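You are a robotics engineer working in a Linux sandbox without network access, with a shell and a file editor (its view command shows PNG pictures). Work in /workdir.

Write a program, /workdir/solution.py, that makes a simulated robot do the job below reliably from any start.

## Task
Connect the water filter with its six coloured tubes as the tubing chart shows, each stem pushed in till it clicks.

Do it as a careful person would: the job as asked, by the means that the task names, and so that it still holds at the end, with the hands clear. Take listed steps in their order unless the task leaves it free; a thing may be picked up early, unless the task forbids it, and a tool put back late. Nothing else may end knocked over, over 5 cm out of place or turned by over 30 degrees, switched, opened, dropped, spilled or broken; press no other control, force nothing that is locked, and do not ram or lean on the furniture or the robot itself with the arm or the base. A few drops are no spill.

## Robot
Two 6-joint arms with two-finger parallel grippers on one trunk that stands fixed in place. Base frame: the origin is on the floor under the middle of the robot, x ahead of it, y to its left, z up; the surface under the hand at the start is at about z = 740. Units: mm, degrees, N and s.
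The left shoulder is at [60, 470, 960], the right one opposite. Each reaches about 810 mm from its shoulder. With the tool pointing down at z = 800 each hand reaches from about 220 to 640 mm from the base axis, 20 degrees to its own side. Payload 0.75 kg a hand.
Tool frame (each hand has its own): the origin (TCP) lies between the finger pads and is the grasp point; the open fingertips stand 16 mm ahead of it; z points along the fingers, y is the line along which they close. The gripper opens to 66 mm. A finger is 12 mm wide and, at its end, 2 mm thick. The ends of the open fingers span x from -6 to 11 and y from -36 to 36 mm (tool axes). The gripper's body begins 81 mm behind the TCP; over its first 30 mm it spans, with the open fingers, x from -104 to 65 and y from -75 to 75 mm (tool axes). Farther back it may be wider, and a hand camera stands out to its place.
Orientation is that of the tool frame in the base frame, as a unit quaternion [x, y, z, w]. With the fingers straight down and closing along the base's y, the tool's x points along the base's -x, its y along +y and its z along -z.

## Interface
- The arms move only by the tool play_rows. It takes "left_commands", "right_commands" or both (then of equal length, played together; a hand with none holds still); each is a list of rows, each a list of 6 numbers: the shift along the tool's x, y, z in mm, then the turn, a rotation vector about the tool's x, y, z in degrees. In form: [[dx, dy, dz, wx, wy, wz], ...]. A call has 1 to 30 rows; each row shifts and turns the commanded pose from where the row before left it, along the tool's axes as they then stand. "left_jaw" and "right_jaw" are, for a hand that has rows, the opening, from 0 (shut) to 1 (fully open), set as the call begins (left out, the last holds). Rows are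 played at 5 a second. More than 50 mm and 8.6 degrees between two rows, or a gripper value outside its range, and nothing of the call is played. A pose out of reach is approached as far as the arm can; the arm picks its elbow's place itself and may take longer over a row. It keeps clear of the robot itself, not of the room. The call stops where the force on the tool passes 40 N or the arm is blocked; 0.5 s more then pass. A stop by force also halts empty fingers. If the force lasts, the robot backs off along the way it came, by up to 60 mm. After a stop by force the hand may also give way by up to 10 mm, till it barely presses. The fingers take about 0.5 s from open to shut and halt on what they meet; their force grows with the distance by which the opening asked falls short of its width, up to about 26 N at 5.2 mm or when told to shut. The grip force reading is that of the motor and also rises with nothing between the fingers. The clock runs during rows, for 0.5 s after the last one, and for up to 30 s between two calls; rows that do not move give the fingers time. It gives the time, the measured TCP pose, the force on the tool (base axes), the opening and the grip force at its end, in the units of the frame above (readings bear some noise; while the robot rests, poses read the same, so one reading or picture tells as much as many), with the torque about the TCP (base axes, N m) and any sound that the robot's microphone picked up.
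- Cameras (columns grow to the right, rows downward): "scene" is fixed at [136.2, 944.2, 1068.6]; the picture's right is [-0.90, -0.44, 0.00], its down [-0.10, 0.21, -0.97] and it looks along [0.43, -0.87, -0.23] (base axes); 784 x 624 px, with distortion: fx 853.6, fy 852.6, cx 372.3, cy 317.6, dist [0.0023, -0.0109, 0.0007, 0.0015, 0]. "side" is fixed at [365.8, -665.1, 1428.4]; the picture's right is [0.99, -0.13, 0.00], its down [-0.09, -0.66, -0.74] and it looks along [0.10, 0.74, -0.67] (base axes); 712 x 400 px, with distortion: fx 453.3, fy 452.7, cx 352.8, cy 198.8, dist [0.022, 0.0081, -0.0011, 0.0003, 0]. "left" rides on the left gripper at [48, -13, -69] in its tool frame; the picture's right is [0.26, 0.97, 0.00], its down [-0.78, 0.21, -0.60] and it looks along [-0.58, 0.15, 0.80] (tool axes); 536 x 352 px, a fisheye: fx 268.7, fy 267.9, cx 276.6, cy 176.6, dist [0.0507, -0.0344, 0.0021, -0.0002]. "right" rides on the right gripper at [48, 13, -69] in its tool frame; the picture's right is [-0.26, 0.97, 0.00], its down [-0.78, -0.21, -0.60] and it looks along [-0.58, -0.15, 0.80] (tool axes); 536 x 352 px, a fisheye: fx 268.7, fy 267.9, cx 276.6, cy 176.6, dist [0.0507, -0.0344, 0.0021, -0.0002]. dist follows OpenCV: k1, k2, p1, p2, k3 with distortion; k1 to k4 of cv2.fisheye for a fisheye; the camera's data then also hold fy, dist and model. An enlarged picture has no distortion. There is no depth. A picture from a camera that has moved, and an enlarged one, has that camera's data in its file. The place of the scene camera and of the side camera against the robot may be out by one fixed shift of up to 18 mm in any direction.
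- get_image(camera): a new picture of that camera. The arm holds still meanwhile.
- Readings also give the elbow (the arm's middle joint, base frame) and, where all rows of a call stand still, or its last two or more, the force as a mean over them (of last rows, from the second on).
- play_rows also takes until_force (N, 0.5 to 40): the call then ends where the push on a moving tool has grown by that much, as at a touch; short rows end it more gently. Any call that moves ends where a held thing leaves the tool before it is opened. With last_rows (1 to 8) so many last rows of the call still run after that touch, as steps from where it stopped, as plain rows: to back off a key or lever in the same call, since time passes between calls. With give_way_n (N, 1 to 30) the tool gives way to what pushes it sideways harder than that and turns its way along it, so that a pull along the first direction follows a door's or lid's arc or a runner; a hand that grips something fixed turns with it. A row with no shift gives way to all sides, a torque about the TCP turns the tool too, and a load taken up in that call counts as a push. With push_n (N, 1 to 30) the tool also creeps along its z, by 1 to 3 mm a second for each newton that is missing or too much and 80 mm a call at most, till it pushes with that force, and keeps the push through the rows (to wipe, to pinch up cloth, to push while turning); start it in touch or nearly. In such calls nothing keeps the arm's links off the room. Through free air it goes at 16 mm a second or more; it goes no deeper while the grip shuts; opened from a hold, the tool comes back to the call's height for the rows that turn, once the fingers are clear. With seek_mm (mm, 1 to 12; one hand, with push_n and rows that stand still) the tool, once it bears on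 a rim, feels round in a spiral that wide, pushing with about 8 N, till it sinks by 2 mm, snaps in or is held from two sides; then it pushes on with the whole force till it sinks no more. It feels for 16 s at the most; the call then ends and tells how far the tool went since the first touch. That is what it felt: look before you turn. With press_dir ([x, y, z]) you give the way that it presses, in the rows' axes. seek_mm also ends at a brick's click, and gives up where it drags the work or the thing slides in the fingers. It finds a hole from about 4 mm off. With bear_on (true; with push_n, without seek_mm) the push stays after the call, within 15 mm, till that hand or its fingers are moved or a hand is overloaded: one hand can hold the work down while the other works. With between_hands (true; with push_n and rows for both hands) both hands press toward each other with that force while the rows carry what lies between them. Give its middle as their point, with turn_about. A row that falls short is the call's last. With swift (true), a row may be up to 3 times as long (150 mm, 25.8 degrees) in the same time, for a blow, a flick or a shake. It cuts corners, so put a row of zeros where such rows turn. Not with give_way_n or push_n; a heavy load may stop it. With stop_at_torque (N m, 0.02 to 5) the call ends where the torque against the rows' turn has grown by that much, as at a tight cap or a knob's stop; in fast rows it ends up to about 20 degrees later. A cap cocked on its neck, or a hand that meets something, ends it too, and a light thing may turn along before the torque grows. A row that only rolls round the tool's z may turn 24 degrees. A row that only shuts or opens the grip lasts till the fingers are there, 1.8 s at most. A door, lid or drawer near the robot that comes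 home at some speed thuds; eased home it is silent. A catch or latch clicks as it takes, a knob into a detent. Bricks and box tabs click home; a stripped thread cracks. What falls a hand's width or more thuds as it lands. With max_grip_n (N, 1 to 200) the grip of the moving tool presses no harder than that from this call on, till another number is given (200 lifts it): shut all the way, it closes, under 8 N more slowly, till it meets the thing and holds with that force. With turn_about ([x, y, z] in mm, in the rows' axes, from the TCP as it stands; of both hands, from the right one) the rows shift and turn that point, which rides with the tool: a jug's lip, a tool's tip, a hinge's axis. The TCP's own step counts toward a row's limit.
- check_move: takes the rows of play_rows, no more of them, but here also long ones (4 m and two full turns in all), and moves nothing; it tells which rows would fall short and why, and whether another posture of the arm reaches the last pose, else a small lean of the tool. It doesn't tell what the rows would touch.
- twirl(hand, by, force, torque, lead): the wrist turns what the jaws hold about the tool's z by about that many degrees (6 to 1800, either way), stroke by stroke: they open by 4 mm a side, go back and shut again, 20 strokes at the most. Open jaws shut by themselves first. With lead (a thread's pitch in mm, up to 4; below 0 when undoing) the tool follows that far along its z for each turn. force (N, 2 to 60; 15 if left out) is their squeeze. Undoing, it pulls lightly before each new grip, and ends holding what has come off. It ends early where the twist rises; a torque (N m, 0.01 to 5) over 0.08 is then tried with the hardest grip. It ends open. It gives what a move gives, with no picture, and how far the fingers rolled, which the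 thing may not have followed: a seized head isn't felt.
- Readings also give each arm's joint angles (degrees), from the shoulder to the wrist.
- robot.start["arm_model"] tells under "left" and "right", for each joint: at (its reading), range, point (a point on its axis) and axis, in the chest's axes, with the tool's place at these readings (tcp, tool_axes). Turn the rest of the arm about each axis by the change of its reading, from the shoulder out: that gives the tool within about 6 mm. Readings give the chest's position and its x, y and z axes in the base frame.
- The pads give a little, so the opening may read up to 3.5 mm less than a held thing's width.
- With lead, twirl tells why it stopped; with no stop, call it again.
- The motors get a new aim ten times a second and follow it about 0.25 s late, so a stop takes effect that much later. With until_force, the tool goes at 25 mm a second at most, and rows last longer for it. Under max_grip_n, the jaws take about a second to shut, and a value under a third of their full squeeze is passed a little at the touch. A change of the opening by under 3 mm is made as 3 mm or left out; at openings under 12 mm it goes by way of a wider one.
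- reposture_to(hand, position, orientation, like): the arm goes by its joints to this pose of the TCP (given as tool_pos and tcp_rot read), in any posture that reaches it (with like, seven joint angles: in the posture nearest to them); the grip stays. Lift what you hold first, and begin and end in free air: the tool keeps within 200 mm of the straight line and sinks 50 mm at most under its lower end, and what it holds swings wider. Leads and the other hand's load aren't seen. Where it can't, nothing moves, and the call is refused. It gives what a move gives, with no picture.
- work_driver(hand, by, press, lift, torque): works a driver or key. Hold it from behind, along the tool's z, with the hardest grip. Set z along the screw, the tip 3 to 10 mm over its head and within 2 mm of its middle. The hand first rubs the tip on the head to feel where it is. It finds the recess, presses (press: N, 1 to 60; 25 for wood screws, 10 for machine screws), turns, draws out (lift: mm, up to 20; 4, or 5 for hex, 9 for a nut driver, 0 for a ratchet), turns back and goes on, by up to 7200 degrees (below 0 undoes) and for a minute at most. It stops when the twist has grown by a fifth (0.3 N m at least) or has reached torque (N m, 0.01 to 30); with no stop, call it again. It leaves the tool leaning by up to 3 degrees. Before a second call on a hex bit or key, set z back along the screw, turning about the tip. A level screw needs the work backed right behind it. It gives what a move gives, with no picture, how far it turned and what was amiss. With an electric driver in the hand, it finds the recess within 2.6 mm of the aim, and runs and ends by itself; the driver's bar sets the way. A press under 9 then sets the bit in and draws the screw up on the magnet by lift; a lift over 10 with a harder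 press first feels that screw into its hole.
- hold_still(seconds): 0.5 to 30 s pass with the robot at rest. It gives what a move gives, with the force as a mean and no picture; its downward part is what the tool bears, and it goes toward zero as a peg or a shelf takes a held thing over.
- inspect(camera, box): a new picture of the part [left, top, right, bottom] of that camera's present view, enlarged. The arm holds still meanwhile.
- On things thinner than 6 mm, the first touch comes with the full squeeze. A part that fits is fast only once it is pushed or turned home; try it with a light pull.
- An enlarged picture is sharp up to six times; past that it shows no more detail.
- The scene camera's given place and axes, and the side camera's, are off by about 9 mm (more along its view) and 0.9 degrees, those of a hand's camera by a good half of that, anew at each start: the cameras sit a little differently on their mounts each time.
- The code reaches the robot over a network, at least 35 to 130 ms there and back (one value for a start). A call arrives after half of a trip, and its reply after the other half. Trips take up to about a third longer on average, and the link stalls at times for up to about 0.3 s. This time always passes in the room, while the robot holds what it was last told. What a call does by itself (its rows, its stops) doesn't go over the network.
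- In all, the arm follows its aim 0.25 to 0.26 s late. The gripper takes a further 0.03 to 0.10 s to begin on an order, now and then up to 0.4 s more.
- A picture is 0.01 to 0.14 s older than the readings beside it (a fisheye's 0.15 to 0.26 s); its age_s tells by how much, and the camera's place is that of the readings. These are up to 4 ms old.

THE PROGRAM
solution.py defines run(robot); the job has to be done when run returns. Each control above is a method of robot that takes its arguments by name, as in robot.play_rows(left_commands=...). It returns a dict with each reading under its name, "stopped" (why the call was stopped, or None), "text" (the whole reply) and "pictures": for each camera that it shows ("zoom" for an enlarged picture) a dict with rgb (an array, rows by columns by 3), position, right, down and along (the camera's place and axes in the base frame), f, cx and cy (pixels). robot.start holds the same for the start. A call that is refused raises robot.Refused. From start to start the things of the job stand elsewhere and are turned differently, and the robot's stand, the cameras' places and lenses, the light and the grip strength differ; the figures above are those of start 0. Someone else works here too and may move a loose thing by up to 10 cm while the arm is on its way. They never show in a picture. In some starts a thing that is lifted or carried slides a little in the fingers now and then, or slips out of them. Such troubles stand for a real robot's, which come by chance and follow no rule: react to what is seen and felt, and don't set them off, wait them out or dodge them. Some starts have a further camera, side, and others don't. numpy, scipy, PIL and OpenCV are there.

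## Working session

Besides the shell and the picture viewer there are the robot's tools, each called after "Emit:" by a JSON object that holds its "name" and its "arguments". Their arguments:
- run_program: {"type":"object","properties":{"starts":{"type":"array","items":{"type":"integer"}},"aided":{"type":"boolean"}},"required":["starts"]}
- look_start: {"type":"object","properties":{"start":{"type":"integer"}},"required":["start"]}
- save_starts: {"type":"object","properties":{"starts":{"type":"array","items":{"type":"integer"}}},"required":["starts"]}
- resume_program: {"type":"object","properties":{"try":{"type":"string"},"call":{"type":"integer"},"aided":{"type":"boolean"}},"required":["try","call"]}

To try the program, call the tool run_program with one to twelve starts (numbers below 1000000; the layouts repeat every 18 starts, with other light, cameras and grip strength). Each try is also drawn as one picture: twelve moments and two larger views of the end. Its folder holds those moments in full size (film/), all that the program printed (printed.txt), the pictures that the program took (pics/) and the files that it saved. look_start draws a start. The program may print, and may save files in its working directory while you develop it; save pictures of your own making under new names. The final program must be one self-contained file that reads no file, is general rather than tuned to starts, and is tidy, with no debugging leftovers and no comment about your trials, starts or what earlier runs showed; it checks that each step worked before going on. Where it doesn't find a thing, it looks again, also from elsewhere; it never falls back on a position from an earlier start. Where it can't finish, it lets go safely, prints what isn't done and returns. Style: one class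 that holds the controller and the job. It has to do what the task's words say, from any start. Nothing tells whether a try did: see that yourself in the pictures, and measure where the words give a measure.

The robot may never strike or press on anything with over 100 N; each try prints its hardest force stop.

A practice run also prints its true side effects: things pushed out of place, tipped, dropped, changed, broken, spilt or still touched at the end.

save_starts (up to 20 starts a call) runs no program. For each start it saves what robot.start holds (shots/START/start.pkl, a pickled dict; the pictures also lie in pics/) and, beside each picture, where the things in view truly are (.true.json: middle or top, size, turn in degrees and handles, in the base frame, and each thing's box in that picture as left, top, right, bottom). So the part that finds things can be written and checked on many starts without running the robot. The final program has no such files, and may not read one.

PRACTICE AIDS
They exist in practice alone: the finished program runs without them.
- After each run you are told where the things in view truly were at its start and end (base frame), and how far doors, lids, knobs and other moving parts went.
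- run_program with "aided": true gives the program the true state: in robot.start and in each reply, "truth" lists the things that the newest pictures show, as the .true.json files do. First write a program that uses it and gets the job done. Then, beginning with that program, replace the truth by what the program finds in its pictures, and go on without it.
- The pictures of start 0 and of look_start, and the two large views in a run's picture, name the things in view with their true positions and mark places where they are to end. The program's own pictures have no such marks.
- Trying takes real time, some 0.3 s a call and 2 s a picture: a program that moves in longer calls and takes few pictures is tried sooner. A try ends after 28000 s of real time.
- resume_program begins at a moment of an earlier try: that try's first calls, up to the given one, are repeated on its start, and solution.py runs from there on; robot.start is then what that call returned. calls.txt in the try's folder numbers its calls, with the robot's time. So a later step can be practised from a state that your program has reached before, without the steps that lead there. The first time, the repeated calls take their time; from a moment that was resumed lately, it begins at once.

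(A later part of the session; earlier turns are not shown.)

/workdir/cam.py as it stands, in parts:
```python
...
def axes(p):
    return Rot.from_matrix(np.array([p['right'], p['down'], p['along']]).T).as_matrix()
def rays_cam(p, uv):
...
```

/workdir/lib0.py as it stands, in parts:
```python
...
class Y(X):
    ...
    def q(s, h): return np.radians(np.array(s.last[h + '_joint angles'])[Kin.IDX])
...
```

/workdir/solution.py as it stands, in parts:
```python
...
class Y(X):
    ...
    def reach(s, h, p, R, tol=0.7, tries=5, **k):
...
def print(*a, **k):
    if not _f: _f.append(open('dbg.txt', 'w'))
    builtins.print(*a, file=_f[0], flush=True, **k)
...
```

View /workdir/start0/pics/000_side.png

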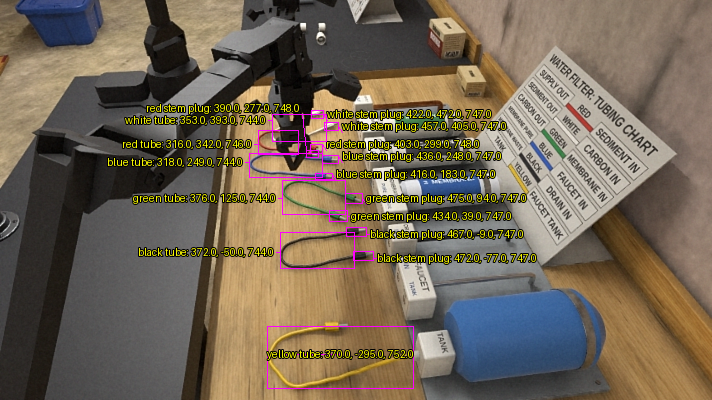

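```bash
cd /workdir && ls runs runs/005_start0 runs/005_start0/pics runs/007_start0/pics runs/010*/pics; cat mont.py; cat sfm2.py; grep -n -i "snap" -r runs/008*/ | head -5
```

```text
runs:
002_start0
003_start0
004_start0
005_start0
006_start0
007_start0
008_start0
009_start0
010_start0
011_start1
011_start2

runs/005_start0:
P.pkl
calls.txt
film
film.png
pics
printed.txt
sfm.pkl
solution.py

runs/005_start0/pics:
000_left.json
000_left.png
000_right.json
000_right.png
000_scene.json
000_scene.png
000_side.json
000_side.png
003_right.json
003_right.png
004_zoom.json
004_zoom.png
007_right.json
007_right.png
008_zoom.json
008_zoom.png
010_right.json
010_right.png
011_zoom.json
011_zoom.png
013_right.json
013_right.png
014_zoom.json
014_zoom.png
017_right.json
017_right.png
018_zoom.json
018_zoom.png
021_right.json
021_right.png
022_zoom.json
022_zoom.png
025_right.json
025_right.png
026_zoom.json
026_zoom.png
028_right.json
028_right.png
029_zoom.json
029_zoom.png
031_right.json
031_right.png
032_zoom.json
032_zoom.png
035_right.json
035_right.png
036_zoom.json
036_zoom.png
039_right.json
039_right.png
040_zoom.json
040_zoom.png
043_right.json
043_right.png
044_zoom.json
044_zoom.png
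046_right.json
046_right.png
047_zoom.json
047_zoom.png
049_right.json
049_right.png
050_zoom.json
050_zoom.png
053_right.json
053_right.png
054_zoom.json
054_zoom.png
057_right.json
057_right.png
058_zoom.json
058_zoom.png
061_right.json
061_right.png
062_zoom.json
062_zoom.png
064_right.json
064_right.png
065_zoom.json
065_zoom.png
067_right.json
067_right.png
068_zoom.json
068_zoom.png
071_right.json
071_right.png
072_zoom.json
072_zoom.png
077_left.json
077_left.png
078_zoom.json
078_zoom.png
080_left.json
080_left.png
081_zoom.json
081_zoom.png
084_left.json
084_left.png
085_zoom.json
085_zoom.png
087_left.json
087_left.png
088_zoom.json
088_zoom.png
091_left.json
091_left.png
092_zoom.json
092_zoom.png
095_left.json
095_left.png
096_zoom.json
096_zoom.png
099_left.json
099_left.png
100_zoom.json
100_zoom.png
102_left.json
102_left.png
103_zoom.json
103_zoom.png
105_left.json
105_left.png
106_zoom.json
106_zoom.png
109_left.json
109_left.png
110_zoom.json
110_zoom.png
113_left.json
113_left.png
114_zoom.json
114_zoom.png
117_left.json
117_left.png
118_zoom.json
118_zoom.png
120_left.json
120_left.png
121_zoom.json
121_zoom.png
123_left.json
123_left.png
124_zoom.json
124_zoom.png
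127_left.json
127_left.png
128_zoom.json
128_zoom.png
131_left.json
131_left.png
132_zoom.json
132_zoom.png
135_left.json
135_left.png
136_zoom.json
136_zoom.png
138_left.json
138_left.png
139_zoom.json
139_zoom.png
141_left.json
141_left.png
142_zoom.json
142_zoom.png
145_left.json
145_left.png
146_zoom.json
146_zoom.png
149_left.json
149_left.png
150_zoom.json
150_zoom.png
153_left.json
153_left.png
154_zoom.json
154_zoom.png
156_left.json
156_left.png
157_zoom.json
157_zoom.png
159_left.json
159_left.png
160_zoom.json
160_zoom.png
163_left.json
163_left.png
164_zoom.json
164_zoom.png
167_zoom.json
167_zoom.png
168_zoom.json
168_zoom.png
169_zoom.json
169_zoom.png
170_zoom.json
170_zoom.png
171_zoom.json
171_zoom.png
172_zoom.json
172_zoom.png

runs/007_start0/pics:
000_left.json
000_left.png
000_right.json
000_right.png
000_scene.json
000_scene.png
000_side.json
000_side.png
007_zoom.json
007_zoom.png
014_zoom.json
014_zoom.png
019_zoom.json
019_zoom.png
026_zoom.json
026_zoom.png
030_zoom.json
030_zoom.png
037_zoom.json
037_zoom.png
042_zoom.json
042_zoom.png
048_zoom.json
048_zoom.png
053_zoom.json
053_zoom.png
058_zoom.json
058_zoom.png
063_zoom.json
063_zoom.png
070_zoom.json
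070_zoom.png
075_zoom.json
075_zoom.png
080_zoom.json
080_zoom.png
085_zoom.json
085_zoom.png
091_zoom.json
091_zoom.png
095_zoom.json
095_zoom.png
102_zoom.json
102_zoom.png
107_zoom.json
107_zoom.png

runs/010_start0/pics:
000_left.json
000_left.png
000_right.json
000_right.png
000_scene.json
000_scene.png
000_side.json
000_side.png
003_zoom.json
003_zoom.png
006_zoom.json
006_zoom.png
007_zoom.json
007_zoom.png
008_zoom.json
008_zoom.png
010_right.json
010_right.png
011_zoom.json
011_zoom.png
014_right.json
014_right.png
015_zoom.json
015_zoom.png
017_left.json
017_left.png
018_zoom.json
018_zoom.png
021_left.json
021_left.png
022_zoom.json
022_zoom.png
024_zoom.json
024_zoom.png
import sys,cv2,numpy as np,os
def mont(files,out='/workdir/v/m.png',cols=3,w=536,h=None):
    ims=[]
    for f in files:
        im=cv2.imread(f) if isinstance(f,str) else f
        s=w/im.shape[1]; im=cv2.resize(im,None,fx=s,fy=s,interpolation=cv2.INTER_AREA if s<1 else cv2.INTER_CUBIC)
        if isinstance(f,str): cv2.putText(im,os.path.basename(f)[:-4],(5,15),0,0.5,(0,255,255),1)
        ims.append(im)
    rows=[]
    for i in range(0,len(ims),cols):
        r=ims[i:i+cols]; H=max(a.shape[0] for a in r)
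        row=np.zeros((H,w*cols,3),np.uint8)
        for j,a in enumerate(r): row[:a.shape[0],j*w:j*w+min(w,a.shape[1])]=a[:,:w]
        rows.append(row)
    cv2.imwrite(out,np.vstack(rows))
if __name__=='__main__':
    mont(sys.argv[3:],cols=int(sys.argv[1]),w=int(sys.argv[2]))
from cam import *
import pickle, sys
run = sys.argv[1]
P, am, tr = pickle.load(open(run + '/P.pkl', 'rb')); S = pickle.load(open(run + '/sfm.pkl', 'rb'))
X = S['X']; C = S['C']; W = S['W']; pid = S['pid']
def view(i, G):
    p = P[i]['pic']; R = W[pid[i]] @ axes(p); uv = proj_cam(p, (G - C[pid[i]]) @ R).astype(np.float32)
    return cv2.remap(p['rgb'], uv[..., 0], uv[..., 1], cv2.INTER_LINEAR)
def plane(t, ax, tol=.3):
    o = [a for a in range(3) if a != ax]
    for _ in range(10):
        A = np.c_[t[:, o], np.ones(len(t))]; co = np.linalg.lstsq(A, t[:, ax], rcond=None)[0]; d = A @ co - t[:, ax]; t = t[abs(d) < max(2 * d.std(), tol)]
    return co, d.std(), len(t)
co, s, n = plane(X[(X[:, 0] < 490) & (abs(X[:, 2] - 740) < 25)], 2); print(co, s, n)
nz = np.array([-co[0], -co[1], 1]); nz /= np.linalg.norm(nz)
R = Rot.align_vectors([[0, 0, 1]], [nz])[0].as_matrix(); o = np.array([450, 0, co[0] * 450 + co[2]])
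X = (X - o) @ R.T + [450, 0, 740]; C = (C - o) @ R.T + [450, 0, 740]; W = R @ W
f = X[(abs(X[:, 0] - 525) < 18) & (abs(X[:, 2] - 785) < 20)]
co, s, n = plane(f, 0); print(co, s, n)
R = Rot.from_euler('z', np.arctan(co[0])).as_matrix(); o = np.array([450, 0, 740])
X = (X - o) @ R.T + o; C = (C - o) @ R.T + o; W = R @ W
f = X[(abs(X[:, 0] - 525) < 18) & (abs(X[:, 2] - 785) < 20)]; xf = np.median(f[:, 0]); print('face', xf)
if __name__ == '__main__':
    im = np.full((700, 1900, 3), 255, np.uint8)
    for p in X:
        cv2.circle(im, (int((520 - p[1]) * 2), int(420 - (p[0] - 400) * 1.5)), 1, (0, 0, 0), -1)
        if p[0] < 580: cv2.circle(im, (int((520 - p[1]) * 2), int(650 - (p[2] - 740) * 2)), 1, (255, 0, 0), -1)
    yy, zz = np.meshgrid(np.arange(430, -370, -800 / 1900), np.arange(825, 735, -800 / 1900)); G = np.stack([yy * 0 + xf, yy, zz], -1)
    strips = []
    for ids in ([3, 13, 23, 33, 53, 63, 73, 83], [5, 15, 25, 35, 55, 65, 75, 85]):
        out = np.zeros(G.shape, np.uint8); best = np.full(yy.shape, 1e9)
        for i in ids:
            d = abs(yy - C[pid[i]][1] - (-10 if P[i]['cam'] == 'right' else 10)); v = view(i, G); d[v.max(2) == 0] = 1e9; m = d < best; out[m] = v[m]; best[m] = d[m]
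        strips.append(out[:, :1900, ::-1])
    cv2.imwrite('v/m.png', np.vstack([im] + strips))
runs/008_start0/dbg.txt:8:4 push [508.8 -84.7 797.9] e [ 0.6 -0.9  0.7  0.8  0.7  0.3] F [-23.7, -19.2, 6.6] tau [0.5 0.7 7.  0.7 5.2 0. ] w 13.7 26.4  ['snap']
```

```bash
cd /workdir && cat runs/008_start0/dbg.txt; cat runs/008_start0/solution.py | tail -40; tail -12 runs/008_start0/calls.txt; p=runs/005_start0/pics; python3 mont.py 3 536 $p/003_right.png $p/004_zoom.png $p/010_right.png $p/011_zoom.png runs/007_start0/pics/014_zoom.png runs/007_start0/pics/058_zoom.png
```

```text
dict_keys(['stopped', 'text', 't', 'left_tool_pos', 'left_tcp_rot', 'left_force', 'left_torque', 'left_gripper_width', 'left_gripper_force', 'left_joint angles', 'left_elbow', 'right_tool_pos', 'right_tcp_rot', 'right_force', 'right_torque', 'right_gripper_width', 'right_gripper_force', 'right_joint angles', 'right_elbow', "right joints allow a turn about the tool's z of", 'chest position', 'chest axes', 'truth', 'pictures', 'arm_model'])
1 push [502.2 -85.2 798. ] e [ 0.3 -1.   1.   0.9 -0.1 -0.2] F [-17.2, -13.5, 3.7] tau [ 0.7  1.1  5.5  0.6  3.7 -0. ] w 13.7 26.4  
[([490.0, 8.0, 748.0], -75.0, 90), ([511.0, -85.0, 785.0], -90.0, 89)]
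2 push [503.7 -84.9 797.9] e [ 0.4 -1.1  0.9  0.9  0.2  0. ] F [-19.7, -15.7, 5.3] tau [0.6 0.6 5.9 0.8 4.2 0.1] w 13.7 25.9  
[([491.0, 9.0, 748.0], -74.0, 90), ([512.0, -85.0, 785.0], -90.0, 89)]
3 push [505.6 -84.7 798. ] e [ 0.6 -1.1  1.   0.7  0.3  0.4] F [-22.0, -17.0, 6.5] tau [0.9 0.4 6.3 0.8 4.6 0.1] w 13.7 25.7  
[([493.0, 10.0, 748.0], -74.0, 90), ([514.0, -85.0, 785.0], -90.0, 89)]
4 push [508.8 -84.7 797.9] e [ 0.6 -0.9  0.7  0.8  0.7  0.3] F [-23.7, -19.2, 6.6] tau [0.5 0.7 7.  0.7 5.2 0. ] w 13.7 26.4  ['snap']
[([495.0, 11.0, 748.0], -73.0, 90), ([517.0, -85.0, 785.0], -90.0, 89)]
5 push [509.  -84.5 797.7] e [ 0.7 -1.2  1.2  0.8  0.7  0.4] F [-27.1, -21.5, 8.0] tau [0.8 0.6 7.8 0.8 5.9 0. ] w 13.7 26.1  
[([495.0, 11.0, 748.0], -73.0, 90), ([517.0, -85.0, 785.0], -91.0, 90)]
6 push [509.1 -84.5 797.4] e [ 0. -0.  0. -0. -0. -0.] F [1.8, 1.9, 3.6] tau [ 0.2 -2.8 -2.3 -0.2 -1.   0. ] w 13.7 26.3 stopped in row 3 (right hand): the force on the tool passed its limit at 40 N (the readings are from after the stop); the commanded pose is now the measured one 
[([495.0, 11.0, 748.0], -73.0, 90), ([517.0, -85.0, 785.0], -91.0, 90)]
[([495.0, 11.0, 748.0], -73.0, 90), ([517.0, -85.0, 785.0], -90.0, 91)]
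            if i == 0:
                qn = qt - np.where(d > 0, LO, HI) * np.clip(abs(d) / np.radians(.5), 0, 1) * 0.8
            else:
                e = q - qc
                need = np.where(d > 0, np.maximum(e - LO * .8, 0), np.minimum(e - HI * .8, 0))
                qn = qc + d + need * (abs(d) > np.radians([.05, .15, .1, .3, .3, .4]))
            s.move(h, *K.fk(qn)[:2], still=1, **k); s.rep(h, ' reach', p)
    def shot(s, h, box=None):
        r = s.call('inspect', camera=h, box=box) if box else s.call('get_image', camera=h)
        p = list(r['pictures'].values())[0]
        s.P.append(dict(cam=h, pic=p, read={k: v for k, v in s.last.items() if k not in ('pictures', 'truth')}, truth=r.get('truth'), cmd=dict(s.cmd)))
    def plugs(s, c):
        print([(t['centre'], t['yaw'], t['tilt']) for t in s.last['truth'] if t['name'] == c + ' stem plug'])
    def save(s):
        pickle.dump((s.P, s.r.start.get('arm_model'), s.r.start.get('truth')), open('P.pkl', 'wb'))
import builtins
_f = []
def print(*a, **k):
    if not _f: _f.append(open('dbg.txt', 'w'))
    builtins.print(*a, file=_f[0], flush=True, **k)
def run(robot):
    P, am, tr = pickle.load(open('/workdir/runs/007_start0/P.pkl', 'rb'))
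    print(robot.start.keys())
    robot.start['arm_model'] = am
    x = Y(robot); h = 'right'; x.cmd = dict(P[6]['cmd']); B = [230, 130, 350, 250]
    D = []
    def rec(tag):
        r = x.last; x.rep(h, tag)
        D.append((tag, x.cmd[h], x.pose(h), r[h + '_joint angles'], r[h + '_force'], r[h + '_torque'], r['t']))
    for i in range(14):
        r = x.move(h, x.cmd[h][0] + [3, 0, 0], x.cmd[h][1], n=2, still=1); rec('push'); x.plugs('black')
        if 'click' in r['text']: print(r['text'], r.keys()); break
        if r['stopped']: break
    x.shot(h, B)
    x.cmd0 = x.pose(h); rng = np.random.default_rng(0)
    x.rep = lambda *a: None
    for i in range(40):
        x.move(h, x.cmd0[0] + rng.uniform(-1, 1, 3) * [3, 5, 6] + [3, 0, 0], Rot.from_rotvec(rng.uniform(-1, 1, 3), degrees=True).as_matrix() @ x.cmd0[1], n=2, still=1); rec('rnd')
    x.plugs('black')
    pickle.dump((D, am), open('D.pkl', 'wb')); x.save()
71 78.8 s play_rows
72 80.0 s play_rows
73 81.2 s play_rows
74 82.5 s play_rows
75 83.7 s play_rows
76 84.9 s play_rows
77 86.1 s play_rows
78 87.4 s play_rows
79 88.6 s play_rows
80 89.8 s play_rows
81 91.2 s play_rows
82 92.4 s play_rows
```

View /workdir/v/m.png

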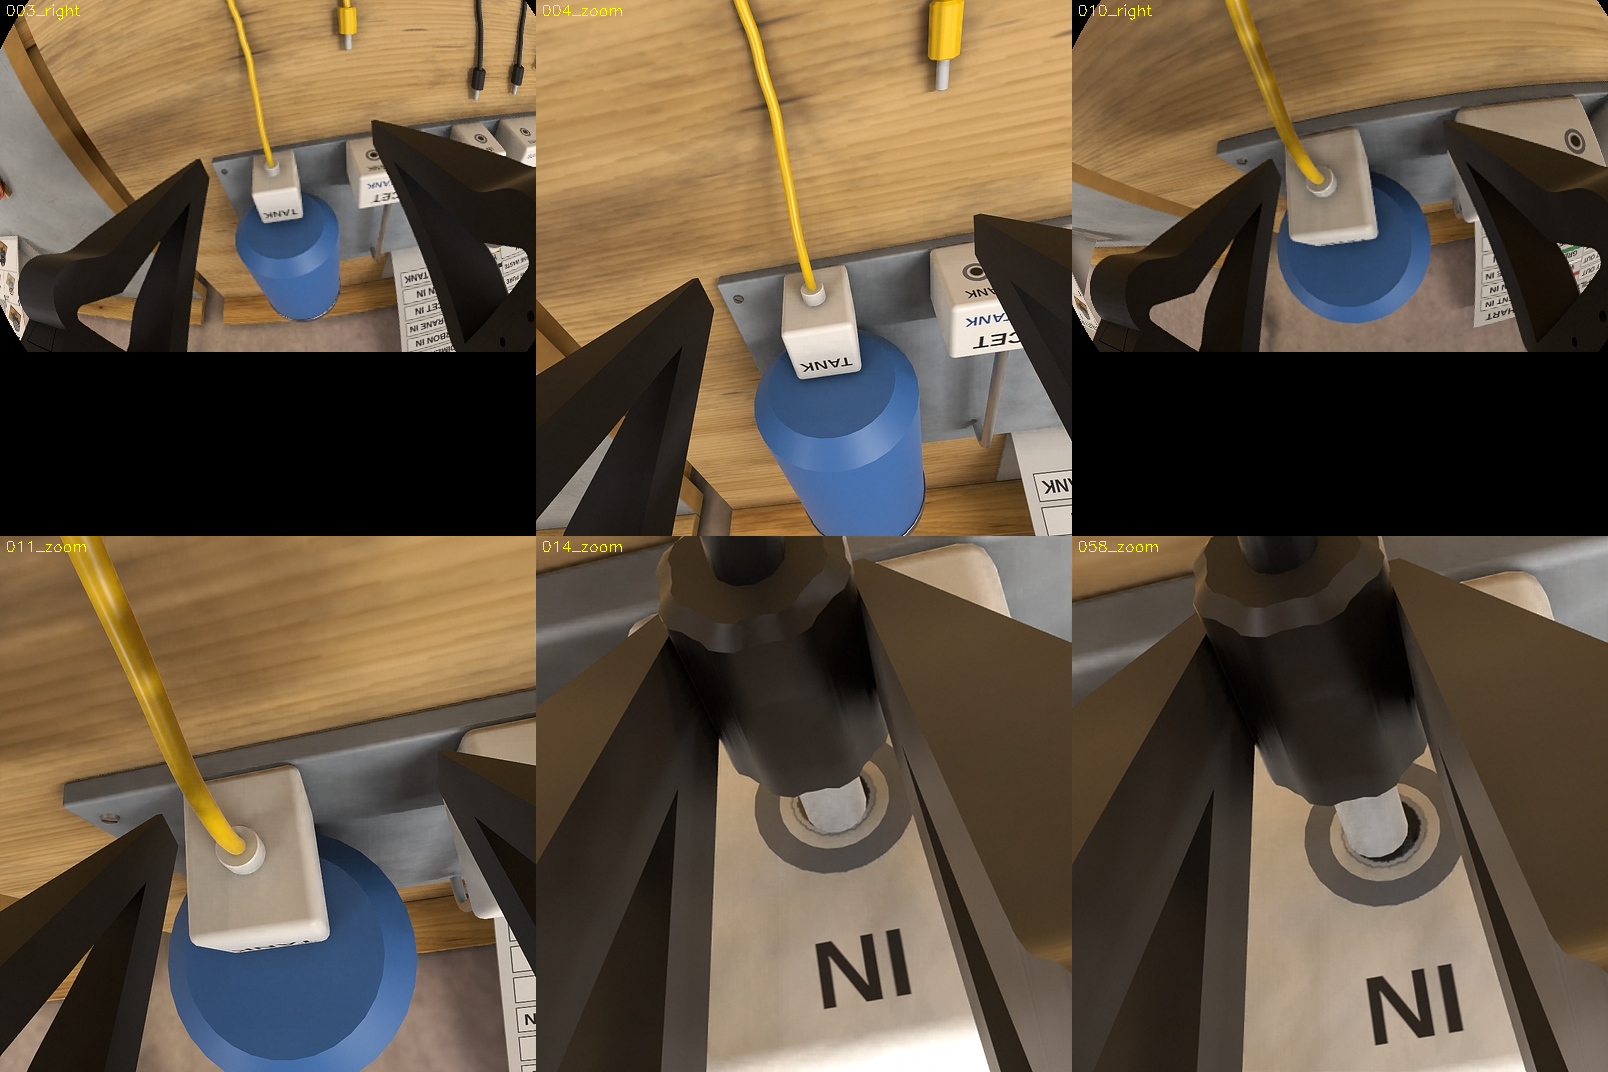

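```bash
cd /workdir && tail -32 runs/010_start0/solution.py; cat runs/010_start0/pics/003_zoom.json; echo; p=runs/010_start0/pics; python3 mont.py 3 536 $p/003_zoom.png $p/006_zoom.png $p/007_zoom.png $p/008_zoom.png $p/011_zoom.png $p/015_zoom.png; python3 -c "
import pickle
s=pickle.load(open('shots/0/start.pkl','rb'));print(s['arm_model']['right']); print({k:v for k,v in s['pictures']['right'].items() if k!='rgb'})"
```

```text
                e = q - qc
                need = np.where(d > 0, np.maximum(e - LO * .8, 0), np.minimum(e - HI * .8, 0))
                qn = qc + d + need * (abs(d) > np.radians([.05, .15, .1, .3, .3, .4]))
            s.move(h, *K.fk(qn)[:2], still=1, **k); s.rep(h, ' reach', p)
    def shot(s, h, box=None):
        r = s.call('inspect', camera=h, box=box) if box else s.call('get_image', camera=h)
        p = list(r['pictures'].values())[0]
        s.P.append(dict(cam=h, pic=p, read={k: v for k, v in s.last.items() if k not in ('pictures', 'truth')}, truth=r.get('truth'), cmd=dict(s.cmd)))
    def plugs(s, c):
        print([(t['centre'], t['yaw'], t['tilt']) for t in s.last['truth'] if t['name'] == c + ' stem plug'])
    def save(s):
        pickle.dump((s.P, s.r.start.get('arm_model'), s.r.start.get('truth')), open('P.pkl', 'wb'))
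import builtins
_f = []
def print(*a, **k):
    if not _f: _f.append(open('dbg.txt', 'w'))
    builtins.print(*a, file=_f[0], flush=True, **k)
def run(robot):
    x = Y(robot); x.rep = lambda *a: None
    h = 'right'
    x.reach(h, [370, -190, 830], tool_R(0, 0), tries=1)
    for jaw in (1, 0.5):
        x.move(h, *x.cmd[h], jaw=jaw, n=4); x.shot(h, [170, 70, 410, 250])
    x.shot(h, [210, 120, 300, 210]);  x.shot(h, [310, 100, 400, 190])
    x.reach(h, [440, -222, 800], tool_R(3, -15), tries=1, jaw=1); x.shot(h); x.shot(h, [210, 60, 350, 200])
    x.reach(h, [470, -70, 790], tool_R(93, 20), tries=1, jaw=1); x.shot(h); x.shot(h, [210, 30, 350, 170])
    h = 'left'
    x.reach(h, [410, 465, 800], tool_R(29, 10), tries=1); x.shot(h); x.shot(h, [210, 30, 350, 170])
    x.reach(h, [400, 290, 810], tool_R(-29, 10), tries=1); x.shot(h); x.shot(h, [190, 10, 370, 190])
    x.reach(h, [350, 290, 1000], tool_R(0, 0), tries=1)
    x.shot('scene', [270, 505, 390, 605])
    x.save()
{"position": [321.7, -177.0, 902.8], "right": [0.2585, 0.9659, 0.0094], "down": [0.7748, -0.2131, 0.5952], "along": [0.5769, -0.1465, -0.8036], "f": 534.2, "cx": 233.7, "cy": 307.8, "age_s": 0.181}
{'at': [56.14, 36.65, 0.0, 49.33, -0.01, 94.84, 55.92], 'range': [[-175.0, 175.0], [-104.0, 70.0], [0.0, 0.0], [2.0, 178.0], [-175.0, 175.0], [-105.0, 126.0], [-175.0, 175.0]], 'point': [[60.0, -470.0, -48.1], [60.0, -470.0, 0.0], [60.0, -470.0, 0.0], [186.4, -281.6, 205.2], [297.6, -116.0, 219.2], [353.2, -33.1, 226.2], [352.3, -34.4, 121.5]], 'axis': [[0.0, 0.0, 1.0], [-0.8304, 0.5572, 0.0], [0.0, 0.0, 0.0], [-0.8304, 0.5572, 0.0], [0.5559, 0.8283, 0.0701], [-0.8304, 0.5572, -0.0002], [-0.0079, -0.012, -0.9999]], 'slides': [False, False, False, False, False, False, False], 'tcp': [351.7, -35.5, 26.5], 'tool_axes':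 [[-1.0, -0.0029, 0.0071], [-0.003, 0.9999, -0.012], [-0.0071, -0.012, -0.9999]]}
{'position': array([ 304.1,  -22. , 1056.2]), 'right': array([ 0.2533,  0.9673, -0.0131]), 'down': array([ 0.7811, -0.1966,  0.5926]), 'along': array([ 0.5707, -0.1603, -0.8054]), 'f': 268.7, 'cx': 276.6, 'cy': 176.6, 'fy': 267.9, 'dist': array([ 0.0507, -0.0344,  0.0021, -0.0002]), 'model': 'fisheye', 'age_s': 0.178}
```

View /workdir/v/m.png

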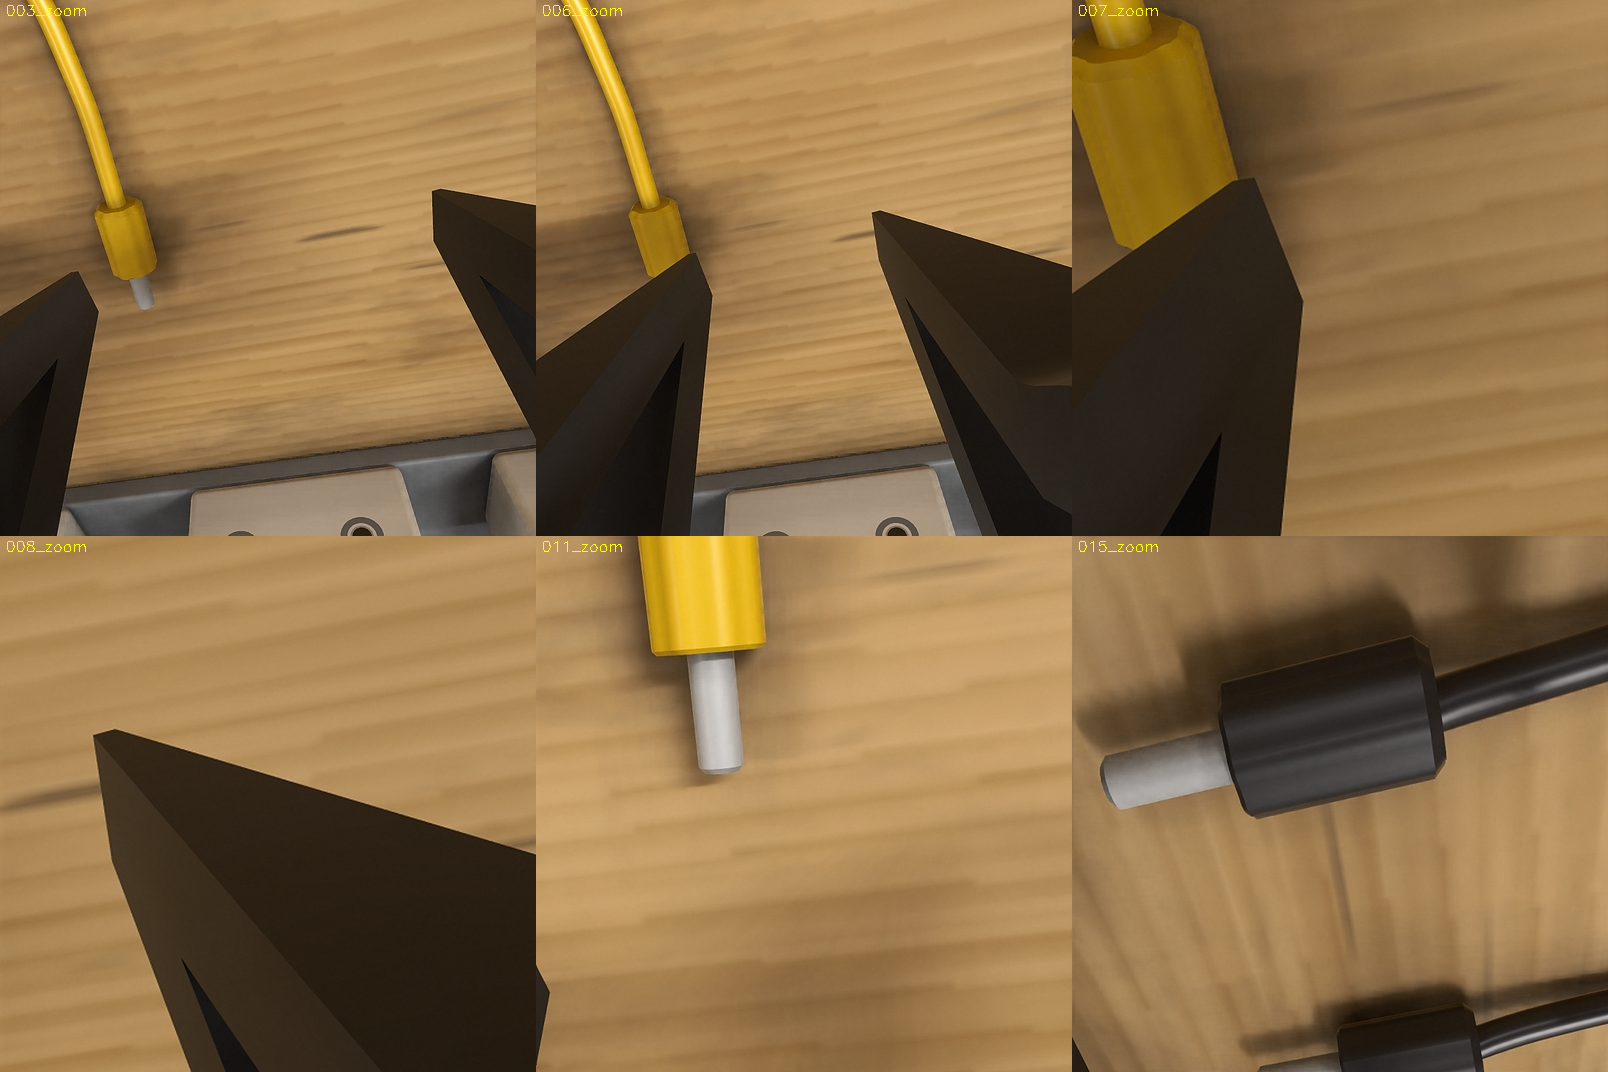

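```bash
cd /workdir && cat > an7.py <<'E'
from cam import *
import pickle
P,am,tr=pickle.load(open('runs/010_start0/P.pkl','rb'))
for k in (0,1):
    v=P[k]; p=v['pic']; r=v['read']; Rt=Rot.from_quat(r['right_tcp_rot']).as_matrix(); c=Rt.T@(p['position']-np.array(r['right_tool_pos'])); Rc=Rt.T@axes(p)
    w=r['right_gripper_width']; print('w',w,'cam',c)
    g=p['rgb'].astype(np.float32)[...,0]
    m=(cv2.resize(g,None,fx=4,fy=4,interpolation=cv2.INTER_CUBIC)<95).astype(np.uint8)
    cs,_=cv2.findContours(m,cv2.RETR_EXTERNAL,cv2.CHAIN_APPROX_NONE)
    for cc in sorted(cs,key=len)[-3:]:
        a=cv2.approxPolyDP(cc,4,True)[:,0]; a=(a+.5)/4-.5
        print([tuple(x.round(1)) for x in a if x[1]<450][:12].__repr__().replace('np.float64',''))
E
python3 an7.py
```

```text
w 66.0 cam [ 48.19  12.76 -69.6 ]
[]
[((145.1), (210.4)), ((156.9), (259.4)), ((154.9), (268.6)), ((149.1), (275.1)), ((147.6), (274.1)), ((145.1), (275.6)), ((146.6), (279.9)), ((147.9), (279.1)), ((150.1), (282.6)), ((157.6), (281.1)), ((160.9), (278.6)), ((159.4), (276.9))]
[((535.4), (204.9)), ((442.9), (188.9)), ((431.6), (191.1)), ((433.4), (240.9)), ((511.6), (391.1)), ((527.9), (425.4)), ((460.9), (433.9)), ((457.9), (435.6)), ((456.4), (434.6)), ((453.9), (436.1)), ((442.4), (436.4)), ((435.9), (438.4))]
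w 33.0 cam [ 47.76  12.98 -69.72]
[]
[((91.6), (218.4)), ((92.4), (222.4)), ((89.6), (227.4)), ((86.4), (228.6)), ((85.9), (230.6)), ((83.6), (229.9)), ((75.1), (234.1)), ((82.1), (233.9)), ((83.1), (235.6)), ((84.6), (234.6)), ((89.6), (235.4)), ((92.1), (237.6))]
[((535.4), (267.1)), ((346.1), (210.9)), ((335.9), (212.1)), ((342.9), (260.6)), ((410.1), (440.9)), ((175.9), (294.9)), ((159.9), (253.4)), ((160.4), (250.1)), ((162.9), (248.6)), ((158.6), (246.6)), ((157.9), (242.6)), ((159.6), (235.1))]
```

```bash
cd /workdir && cat > an7.py <<'E'
from cam import *
import pickle
P,am,tr=pickle.load(open('runs/010_start0/P.pkl','rb'))
def frame(v):
    p=v['pic']; r=v['read']; h=v['cam']; Rt=Rot.from_quat(r[h+'_tcp_rot']).as_matrix()
    return Rt.T@(p['position']-np.array(r[h+'_tool_pos'])), Rt.T@axes(p)
c,Rc=frame(P[0]); c=np.array([48,13,-69.5])
def line(k,a,b):
    g=P[k]['pic']['rgb'].astype(np.float32)[...,0]; a=np.array(a,float); b=np.array(b,float)
    d=(b-a)/np.linalg.norm(b-a); n=np.array([-d[1],d[0]]); pts=[]
    for t in np.linspace(.15,.85,15):
        s=np.linspace(-3,3,61); q=(a+t*(b-a))+s[:,None]*n
        pr=cv2.remap(g,q[:,0].astype(np.float32)[None],q[:,1].astype(np.float32)[None],cv2.INTER_LINEAR)[0]
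        gr=np.diff(pr); w=gr**4; pts.append(a+t*(b-a)+n*(w@(s[1:]-.05))/w.sum())
    r=rays_cam(P[k]['pic'],pts)@frame(P[k])[1].T
    return np.linalg.svd(r)[2][2]
def corner(n1,n2):
    d=np.cross(n1,n2); return d/np.linalg.norm(d)*np.sign(d[2])
D={}
for k,s,w,O,A2,A,B,F in [(0,1,66,(535,205),(443,189),(431.6,191),(433.4,241),(511.6,391)),(1,1,33,(535,267),(346,211),(336,212),(343,260.6),(410,441)),
    (0,-1,66,(0,316),(70,273),(78.5,271),(98.5,312),(66,486)),(1,-1,33,(0,360),(110,285),(160,253.4),(176,295),(160,480))]:
    nO=line(k,O,A2); nT=line(k,A,B); nF=line(k,B,F)
    D[k,s]=dict(w=w,nO=nO,nT=nT,nF=nF,B=corner(nT,nF),A=rays_cam(P[k]['pic'],A)[0]@frame(P[k])[1].T)
def tri(name,keys):
    M=np.zeros((3,3));b=np.zeros(3)
    for k in keys:
        d=D[k][name]; o=c-[0,k[1]*D[k]['w']/2,0]; Q=np.eye(3)-np.outer(d,d); M+=Q; b+=Q@o
    return np.linalg.solve(M,b)
for n in 'AB':
    print(n,tri(n,list(D)),tri(n,[(0,1),(1,1)]),tri(n,[(0,-1),(1,-1)]),tri(n,[(0,1),(0,-1)]),tri(n,[(1,1),(1,-1)]))
for n in ('nT','nF'):
    N=np.array([D[k][n] for k in D]); d=np.linalg.svd(N)[2][2]; print(n,d,np.linalg.svd(N)[1])
for s in (1,-1):
    d=np.cross(D[0,s]['nO'],D[1,s]['nO']); print('O',s,d/np.linalg.norm(d))
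    d=np.cross(D[0,s]['nF'],D[1,s]['nF']); print('F',s,d/np.linalg.norm(d))
E
python3 an7.py
```

```text
A [ 2.    3.1  16.73] [ 2.43  2.93 15.65] [ 1.42  2.59 18.09] [ 2.    3.21 16.77] [ 2.02  3.   16.65]
B [-8.01  2.88 16.71] [-7.11  2.58 14.93] [-8.43  2.53 17.75] [-7.96  3.01 16.67] [-8.21  2.72 16.98]
nT [1.   0.01 0.  ] [1.92 0.56 0.  ]
nF [-0.1   0.02 -0.99] [1.86 0.73 0.05]
O 1 [-0.18 -0.4   0.9 ]
F 1 [ 0.34 -0.08  0.94]
O -1 [ 0.19 -0.41 -0.89]
F -1 [0.33 0.11 0.94]
```

```bash
cd /workdir && cat > core.py <<'E'
"""Connects the water filter's six tubes to their ports, guided by the two hand cameras."""
import cv2
import numpy as np
from scipy.optimize import least_squares
from scipy.spatial.transform import Rotation

HANDS = ('left', 'right')
SIDE = {'left': 1, 'right': -1}
JOINTS = [0, 1, 3, 4, 5, 6]
FULL_OPENING = 66.0

# Where a joint comes to rest against its command after turning up or down (friction and sag).
LAG_UP = np.radians([-0.16, -0.75, -0.40, -0.25, -0.25, -0.25])
LAG_DOWN = np.radians([0.16, 1.65, 0.35, 0.25, 0.25, 0.25])


def turn(vector):
    return cv2.Rodrigues(np.asarray(vector, float))[0]


def turn_vector(matrix):
    return Rotation.from_matrix(matrix[:3, :3]).as_rotvec()


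def frame(rotation=np.eye(3), position=(0, 0, 0)):
    pose = np.eye(4)
    pose[:3, :3], pose[:3, 3] = rotation, position
    return pose


def carry(pose, points):
    return np.asarray(points) @ pose[:3, :3].T + pose[:3, 3]


def unit(vectors):
    return vectors / np.maximum(np.linalg.norm(vectors, axis=-1, keepdims=True), 1e-9)


def attitude(yaw=0.0, lean=0.0, roll=0.0):
    """Fingers down, leant forward, rolled about the forward line, then turned about the vertical."""
    return Rotation.from_euler('ZXY', [yaw, roll, -lean], degrees=True).as_matrix() @ np.diag([-1.0, 1.0, -1.0])


class FilterPlumber:
    def __init__(self, robot):
        self.robot = robot
        self.reading = robot.start
        self.arm = {hand: self.read_arm(hand) for hand in HANDS}
        self.aim = {hand: self.read_pose(hand) for hand in HANDS}
        self.lens = {hand: robot.start['pictures'][hand] for hand in HANDS}
        self.mount = {hand: self.read_mount(hand) for hand in HANDS}

    # ---------------------------------------------------------------- arm model

    def read_arm(self, hand):
        model = self.robot.start['arm_model'][hand]
        chest = frame(np.array(self.reading['chest axes']).T, self.reading['chest position'])
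        tool = frame(Rotation.from_matrix(np.array(model['tool_axes']).T).as_matrix(), model['tcp'])
        return dict(at=np.radians(model['at'])[JOINTS], range=np.radians(model['range'])[JOINTS],
                    point=carry(chest, model['point'])[JOINTS],
                    axis=unit(np.array(model['axis'])[JOINTS] @ chest[:3, :3].T), tool=chest @ tool)

    def read_pose(self, hand):
        return frame(Rotation.from_quat(self.reading[hand + '_tcp_rot']).as_matrix(), self.reading[hand + '_tool_pos'])

    def read_mount(self, hand):
        lens = self.lens[hand]
        axes = Rotation.from_matrix(np.array([lens['right'], lens['down'], lens['along']]).T).as_matrix()
        return np.linalg.inv(self.read_pose(hand)) @ frame(axes, lens['position'])

    def forward(self, hand, angles):
        """The tool's pose and Jacobian at these joint angles."""
        arm, pose, axes, points = self.arm[hand], np.eye(4), [], []
        for axis, point, change in zip(arm['axis'], arm['point'], angles - arm['at']):
            axes.append(pose[:3, :3] @ axis)
            points.append(carry(pose, point))
            rotation = turn(axis * change)
            pose = pose @ frame(rotation, point - rotation @ point)
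        pose = pose @ arm['tool']
        return pose, np.vstack([np.cross(axes, pose[:3, 3] - np.array(points)).T, np.array(axes).T])

    def inverse(self, hand, goal):
        """Joint angles for a pose, elbow up and wrist unflipped, or None where it is out of reach."""
        offset = goal[:3, 3] - 200 * goal[:3, 2] - self.arm[hand]['point'][0]
        bearing = np.arctan2(offset[1], offset[0])
        angles = np.array([bearing, 0.6, 1.3, 0.0, 1.0, bearing])
        for _ in range(40):
            pose, jacobian = self.forward(hand, angles)
            miss = np.r_[goal[:3, 3] - pose[:3, 3], turn_vector(goal[:3, :3] @ pose[:3, :3].T)]
            change = np.linalg.lstsq(jacobian, miss, rcond=None)[0]
            angles = angles + change * min(1.0, 0.4 / (abs(change).max() + 1e-12))
            angles[[2, 4]] = np.maximum(angles[[2, 4]], 0.05)
            if abs(change).max() < 1e-6:
                low, high = self.arm[hand]['range'].T
                return angles if ((angles > low) & (angles < high)).all() else None
        return None

    # ---------------------------------------------------------------- motion

    def play(self, hand, goal, opening=None, step=30.0, least=2, rest=1):
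        """Moves the commanded pose straight to goal. False if the robot stopped on the way."""
        options = {} if opening is None else {hand + '_jaw': float(opening / FULL_OPENING)}
        pose = self.aim[hand]
        shift, twist = goal[:3, 3] - pose[:3, 3], turn_vector(pose[:3, :3].T @ goal[:3, :3])
        count = int(np.ceil(max(least, np.linalg.norm(shift) / step, np.degrees(np.linalg.norm(twist)) / 6)))
        rows = [[*((pose[:3, :3] @ turn(twist * k / count)).T @ shift / count), *np.degrees(twist / count)]
                for k in range(count)] + [[0.0] * 6] * rest
        for first in range(0, len(rows), 30):
            commands = {hand + '_commands': np.array(rows[first:first + 30]).tolist()}
            self.reading = self.robot.play_rows(**commands, **options)
            if self.reading['stopped']:
                self.aim[hand] = self.read_pose(hand)
                return False
        self.aim[hand] = goal
        return True

    def repose(self, hand, goal):
        """Goes to a pose by the joints, which also makes the commanded pose known again."""
        self.reading = self.robot.reposture_to(hand=hand, position=goal[:3, 3].tolist(),
                                               orientation=Rotation.from_matrix(goal[:3, :3]).as_quat().tolist())
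        self.aim[hand] = goal

    # ---------------------------------------------------------------- cameras

    def look(self, hand, box=None):
        if box is None:
            view = dict(self.robot.get_image(camera=hand)['pictures'][hand])
        else:
            view = dict(self.robot.inspect(camera=hand, box=box)['pictures']['zoom'])
        pose = self.read_pose(hand)
        view.update(hand=hand, read=pose, opening=self.reading[hand + '_gripper_width'],
                    jacobian=self.forward(hand, np.radians(self.reading[hand + '_joint angles'])[JOINTS])[1])
        return view


def run(robot):
    FilterPlumber(robot).work()
E
cat > dev.py <<'E'

# ======== development harness ========
import pickle, builtins, time, traceback
np.set_printoptions(precision=2, suppress=True, linewidth=220)
_log = []
def dbg(*a, **k):
    if not _log: _log.append(open('dbg.txt', 'w'))
    builtins.print(*a, file=_log[0], flush=True, **k)
class Proxy:
    def __init__(s, robot):
        s.robot = robot; s.start = robot.start; s.Refused = robot.Refused; s.n = 0; s.calls = []; s.truth = robot.start.get('truth')
    def __getattr__(s, name):
        f = getattr(s.robot, name)
        def g(**k):
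            r = f(**k); s.n += 1
            if r.get('truth'): s.truth = r['truth']
            s.calls.append((name, k, {a: b for a, b in r.items() if a != 'pictures'}))
            return r
        return g
class Dev(FilterPlumber):
    def __init__(s, robot):
        s.views = []; s.tag = ''
        super().__init__(robot)
    def look(s, hand, box=None):
        v = super().look(hand, box); v['n'] = s.robot.n; v['tag'] = s.tag; v['truth'] = s.robot.truth
        s.views.append({k: x for k, x in v.items() if k in ('position','right','down','along','f','fy','cx','cy','dist','model','hand','read','opening','jacobian','n','tag','truth')})
        return v
    def lag(s, h):
        a = s.inverse(h, s.read_pose(h)); b = s.inverse(h, s.aim[h])
        return np.degrees(a - b), np.degrees(a)
    def save(s):
        st = dict(s.robot.start); st['pictures'] = {k: {a: b for a, b in p.items() if a != 'rgb'} for k, p in st['pictures'].items()}
        pickle.dump(dict(start=st, views=s.views, calls=s.robot.calls), open('D.pkl', 'wb'))
def run(robot):
    d = Exp(Proxy(robot))
    try: d.work()
    except Exception: dbg(traceback.format_exc()); builtins.print('EXC', traceback.format_exc()[-300:])
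    d.save()
E
cat > e1.py <<'E'
class Exp(Dev):
    def work(s):
        for h in HANDS:
            dbg(h, 'start', s.aim[h][:3, 3], np.degrees(turn_vector(attitude().T @ s.aim[h][:3, :3])))
            for dz in (10, -10):
                s.play(h, frame(position=(dz, dz, dz)) @ s.aim[h]); dbg(' lag', *s.lag(h))
            s.repose(h, frame(attitude(), (300, SIDE[h] * 400, 1020))); dbg(h, s.reading['t'], 'reposed', *s.lag(h)); dbg(s.reading['text'][:300])
            for dz in (10, -10, 10, -10):
                s.play(h, frame(position=(dz, dz, dz)) @ s.aim[h]); dbg(' lag', *s.lag(h))
        for h in HANDS:
            g = SIDE[h]
            s.tag = 'finger'
            s.play(h, frame(attitude(0, 0), (300, g * 330, 950)), 30); s.look(h, [180, 70, 380, 270])
            s.play(h, frame(attitude(0, 10), (280, g * 300, 950)), 66); s.look(h, [160, 50, 400, 290])
            s.tag = 'board'
            for y, yaw in ((300, 0), (100, 0)):
                s.play(h, frame(attitude(g * yaw, 45), (330, g * y, 930))); dbg(' lag', *s.lag(h)); s.look(h); s.look(h, [150, 0, 400, 250])
            s.tag = 'table'
            for y in (50, 230, 400):
                s.play(h, frame(attitude(0, 12), (330, g * y, 1000))); dbg(' lag', *s.lag(h)); s.look(h); s.look(h, [150, 0, 400, 250])
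            s.play(h, frame(attitude(), (300, SIDE[h] * 400, 1020)))
E
cat > mk.sh <<'E'
#!/bin/bash
cd /workdir; cat core.py dev.py "$@" > solution.py
E
chmod +x mk.sh; ./mk.sh e1.py
```

```text
(no output)
```

Emit:
{"name": "run_program", "arguments": {"starts": [100,101,102], "aided": true}}

```text
start 100: the program ran to its end; ended at 48 s after 54 calls; force stops 0; side effects: none; picture: runs/012_start100/film.png
truly, at the start (base frame, mm): red tube middle [262.0, 223.0, 744.0]; red stem plug middle [361.0, 255.0, 747.0], turned -91.0 degrees; red stem plug middle [359.0, 187.0, 747.0], turned -91.0 degrees; white tube middle [307.0, 391.0, 744.0]; white stem plug middle [404.0, 427.0, 747.0], turned -89.0 degrees; white stem plug middle [406.0, 359.0, 747.0], turned -89.0 degrees; green tube middle [252.0, -12.0, 744.0]; green stem plug middle [338.0, 46.0, 747.0], turned -75.0 degrees; green stem plug middle [355.0, -19.0, 747.0], turned -75.0 degrees; blue tube middle [307.0, 33.0, 745.0]; blue stem plug middle [422.0, 65.0, 747.0], turned -91.0 degrees; blue stem plug middle [419.0, -3.0, 747.0], turned -90.0 degrees; black tube middle [322.0, -202.0, 744.0]; black stem plug middle [403.0, -137.0, 747.0], turned -70.0 degrees; black stem plug middle [426.0, -201.0, 747.0], turned -70.0 degrees; yellow tube middle [320.0, -354.0, 752.0]
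truly, at the end (base frame, mm): red tube middle [262.0, 223.0, 744.0]; red stem plug middle [361.0, 255.0, 747.0], turned -91.0 degrees; red stem plug middle [359.0, 187.0, 747.0], turned -91.0 degrees; white tube middle [307.0, 391.0, 744.0]; white stem plug middle [404.0, 427.0, 747.0], turned -89.0 degrees; white stem plug middle [406.0, 359.0, 747.0], turned -89.0 degrees; green tube middle [252.0, -12.0, 744.0]; green stem plug middle [338.0, 46.0, 747.0], turned -75.0 degrees; green stem plug middle [355.0, -19.0, 747.0], turned -75.0 degrees; blue tube middle [307.0, 33.0, 745.0]; blue stem plug middle [422.0, 65.0, 747.0], turned -91.0 degrees; blue stem plug middle [419.0, -3.0, 747.0], turned -90.0 degrees; black tube middle [322.0, -202.0, 744.0]; black stem plug middle [403.0, -137.0, 747.0], turned -70.0 degrees; black stem plug middle [426.0, -201.0, 747.0], turned -70.0 degrees; yellow tube middle [320.0, -354.0, 752.0]

start 101: the program ran to its end; ended at 47 s after 54 calls; force stops 0; side effects: none; picture: runs/012_start101/film.png
truly, at the start (base frame, mm): red tube middle [428.0, 165.0, 748.0]; red stem plug middle [510.0, 224.0, 747.0], turned -72.0 degrees; red stem plug middle [531.0, 159.0, 747.0], turned -72.0 degrees; white tube middle [397.0, 319.0, 744.0]; white stem plug middle [489.0, 366.0, 747.0], turned -82.0 degrees; white stem plug middle [498.0, 299.0, 747.0], turned -82.0 degrees; green tube middle [370.0, 49.0, 744.0]; green stem plug middle [474.0, 48.0, 747.0], turned -110.0 degrees; green stem plug middle [452.0, -16.0, 747.0], turned -109.0 degrees; blue tube middle [318.0, 163.0, 744.0]; blue stem plug middle [436.0, 174.0, 747.0], turned -102.0 degrees; blue stem plug middle [422.0, 108.0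, 747.0], turned -102.0 degrees; black tube middle [401.0, -200.0, 744.0]; black stem plug middle [487.0, -141.0, 747.0], turned -75.0 degrees; black stem plug middle [504.0, -207.0, 747.0], turned -75.0 degrees; yellow tube middle [428.0, -365.0, 752.0]
truly, at the end (base frame, mm): red tube middle [428.0, 165.0, 748.0]; red stem plug middle [510.0, 224.0, 747.0], turned -72.0 degrees; red stem plug middle [531.0, 159.0, 747.0], turned -72.0 degrees; white tube middle [397.0, 319.0, 744.0]; white stem plug middle [489.0, 366.0, 747.0], turned -82.0 degrees; white stem plug middle [498.0, 299.0, 747.0], turned -82.0 degrees; green tube middle [370.0, 49.0, 744.0]; green stem plug middle [474.0, 48.0, 747.0], turned -110.0 degrees; green stem plug middle [452.0, -16.0, 747.0], turned -109.0 degrees; blue tube middle [318.0, 163.0, 744.0]; blue stem plug middle [436.0, 174.0, 747.0], turned -102.0 degrees; blue stem plug middle [422.0, 108.0, 747.0], turned -102.0 degrees; black tube middle [401.0, -200.0, 744.0]; black stem plug middle [487.0, -141.0, 747.0], turned -75.0 degrees; black stem plug middle [504.0, -207.0, 747.0], turned -75.0 degrees; yellow tube middle [428.0, -365.0, 752.0]

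start 102: the program ran to its end; ended at 9 s after 8 calls; force stops 0; side effects: none; picture: runs/012_start102/film.png
truly, at the start (base frame, mm): red tube middle [318.0, 402.0, 744.0]; red stem plug middle [421.0, 389.0, 747.0], turned -116.0 degrees; red stem plug middle [391.0, 328.0, 747.0], turned -116.0 degrees; white tube middle [390.0, 433.0, 748.0]; white stem plug middle [460.0, 499.0, 747.0], turned -57.0 degrees; white stem plug middle [498.0, 442.0, 747.0], turned -57.0 degrees; green tube middle [416.0, 75.0, 744.0]; green stem plug middle [512.0, 115.0, 747.0], turned -87.0 degrees; green stem plug middle [515.0, 47.0, 747.0], turned -87.0 degrees; blue tube middle [364.0, 257.0, 744.0]; blue stem plug middle [480.0, 283.0, 747.0], turned -94.0 degrees; blue stem plug middle [475.0, 215.0, 747.0], turned -94.0 degrees; black tube middle [372.0, -79.0, 744.0]; black stem plug middle [464.0, -30.0, 747.0], turned -81.0 degrees; black stem plug middle [474.0, -97.0, 747.0], turned -81.0 degrees; yellow tube middle [432.0, -227.0, 752.0]
truly, at the end (base frame, mm): red tube middle [318.0, 402.0, 744.0]; red stem plug middle [421.0, 389.0, 747.0], turned -116.0 degrees; red stem plug middle [391.0, 328.0, 747.0], turned -116.0 degrees; white tube middle [390.0, 433.0, 748.0]; white stem plug middle [460.0, 499.0, 747.0], turned -57.0 degrees; white stem plug middle [498.0, 442.0, 747.0], turned -57.0 degrees; green tube middle [416.0, 75.0, 744.0]; green stem plug middle [512.0, 115.0, 747.0], turned -87.0 degrees; green stem plug middle [515.0, 47.0, 747.0], turned -87.0 degrees; blue tube middle [364.0, 257.0, 744.0]; blue stem plug middle [480.0, 283.0, 747.0], turned -94.0 degrees; blue stem plug middle [475.0, 215.0, 747.0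], turned -94.0 degrees; black tube middle [372.0, -79.0, 744.0]; black stem plug middle [464.0, -30.0, 747.0], turned -81.0 degrees; black stem plug middle [474.0, -97.0, 747.0], turned -81.0 degrees; yellow tube middle [432.0, -227.0, 752.0]
EXC  dz)) @ s.aim[h]); dbg(' lag', *s.lag(h))
                                                                     ~~~~~^^^
  File "solution.py", line 167, in lag
    return np.degrees(a - b), np.degrees(a)
                      ~~^~~
TypeError: unsupported operand type(s) for -: 'float' and 'NoneType'
```

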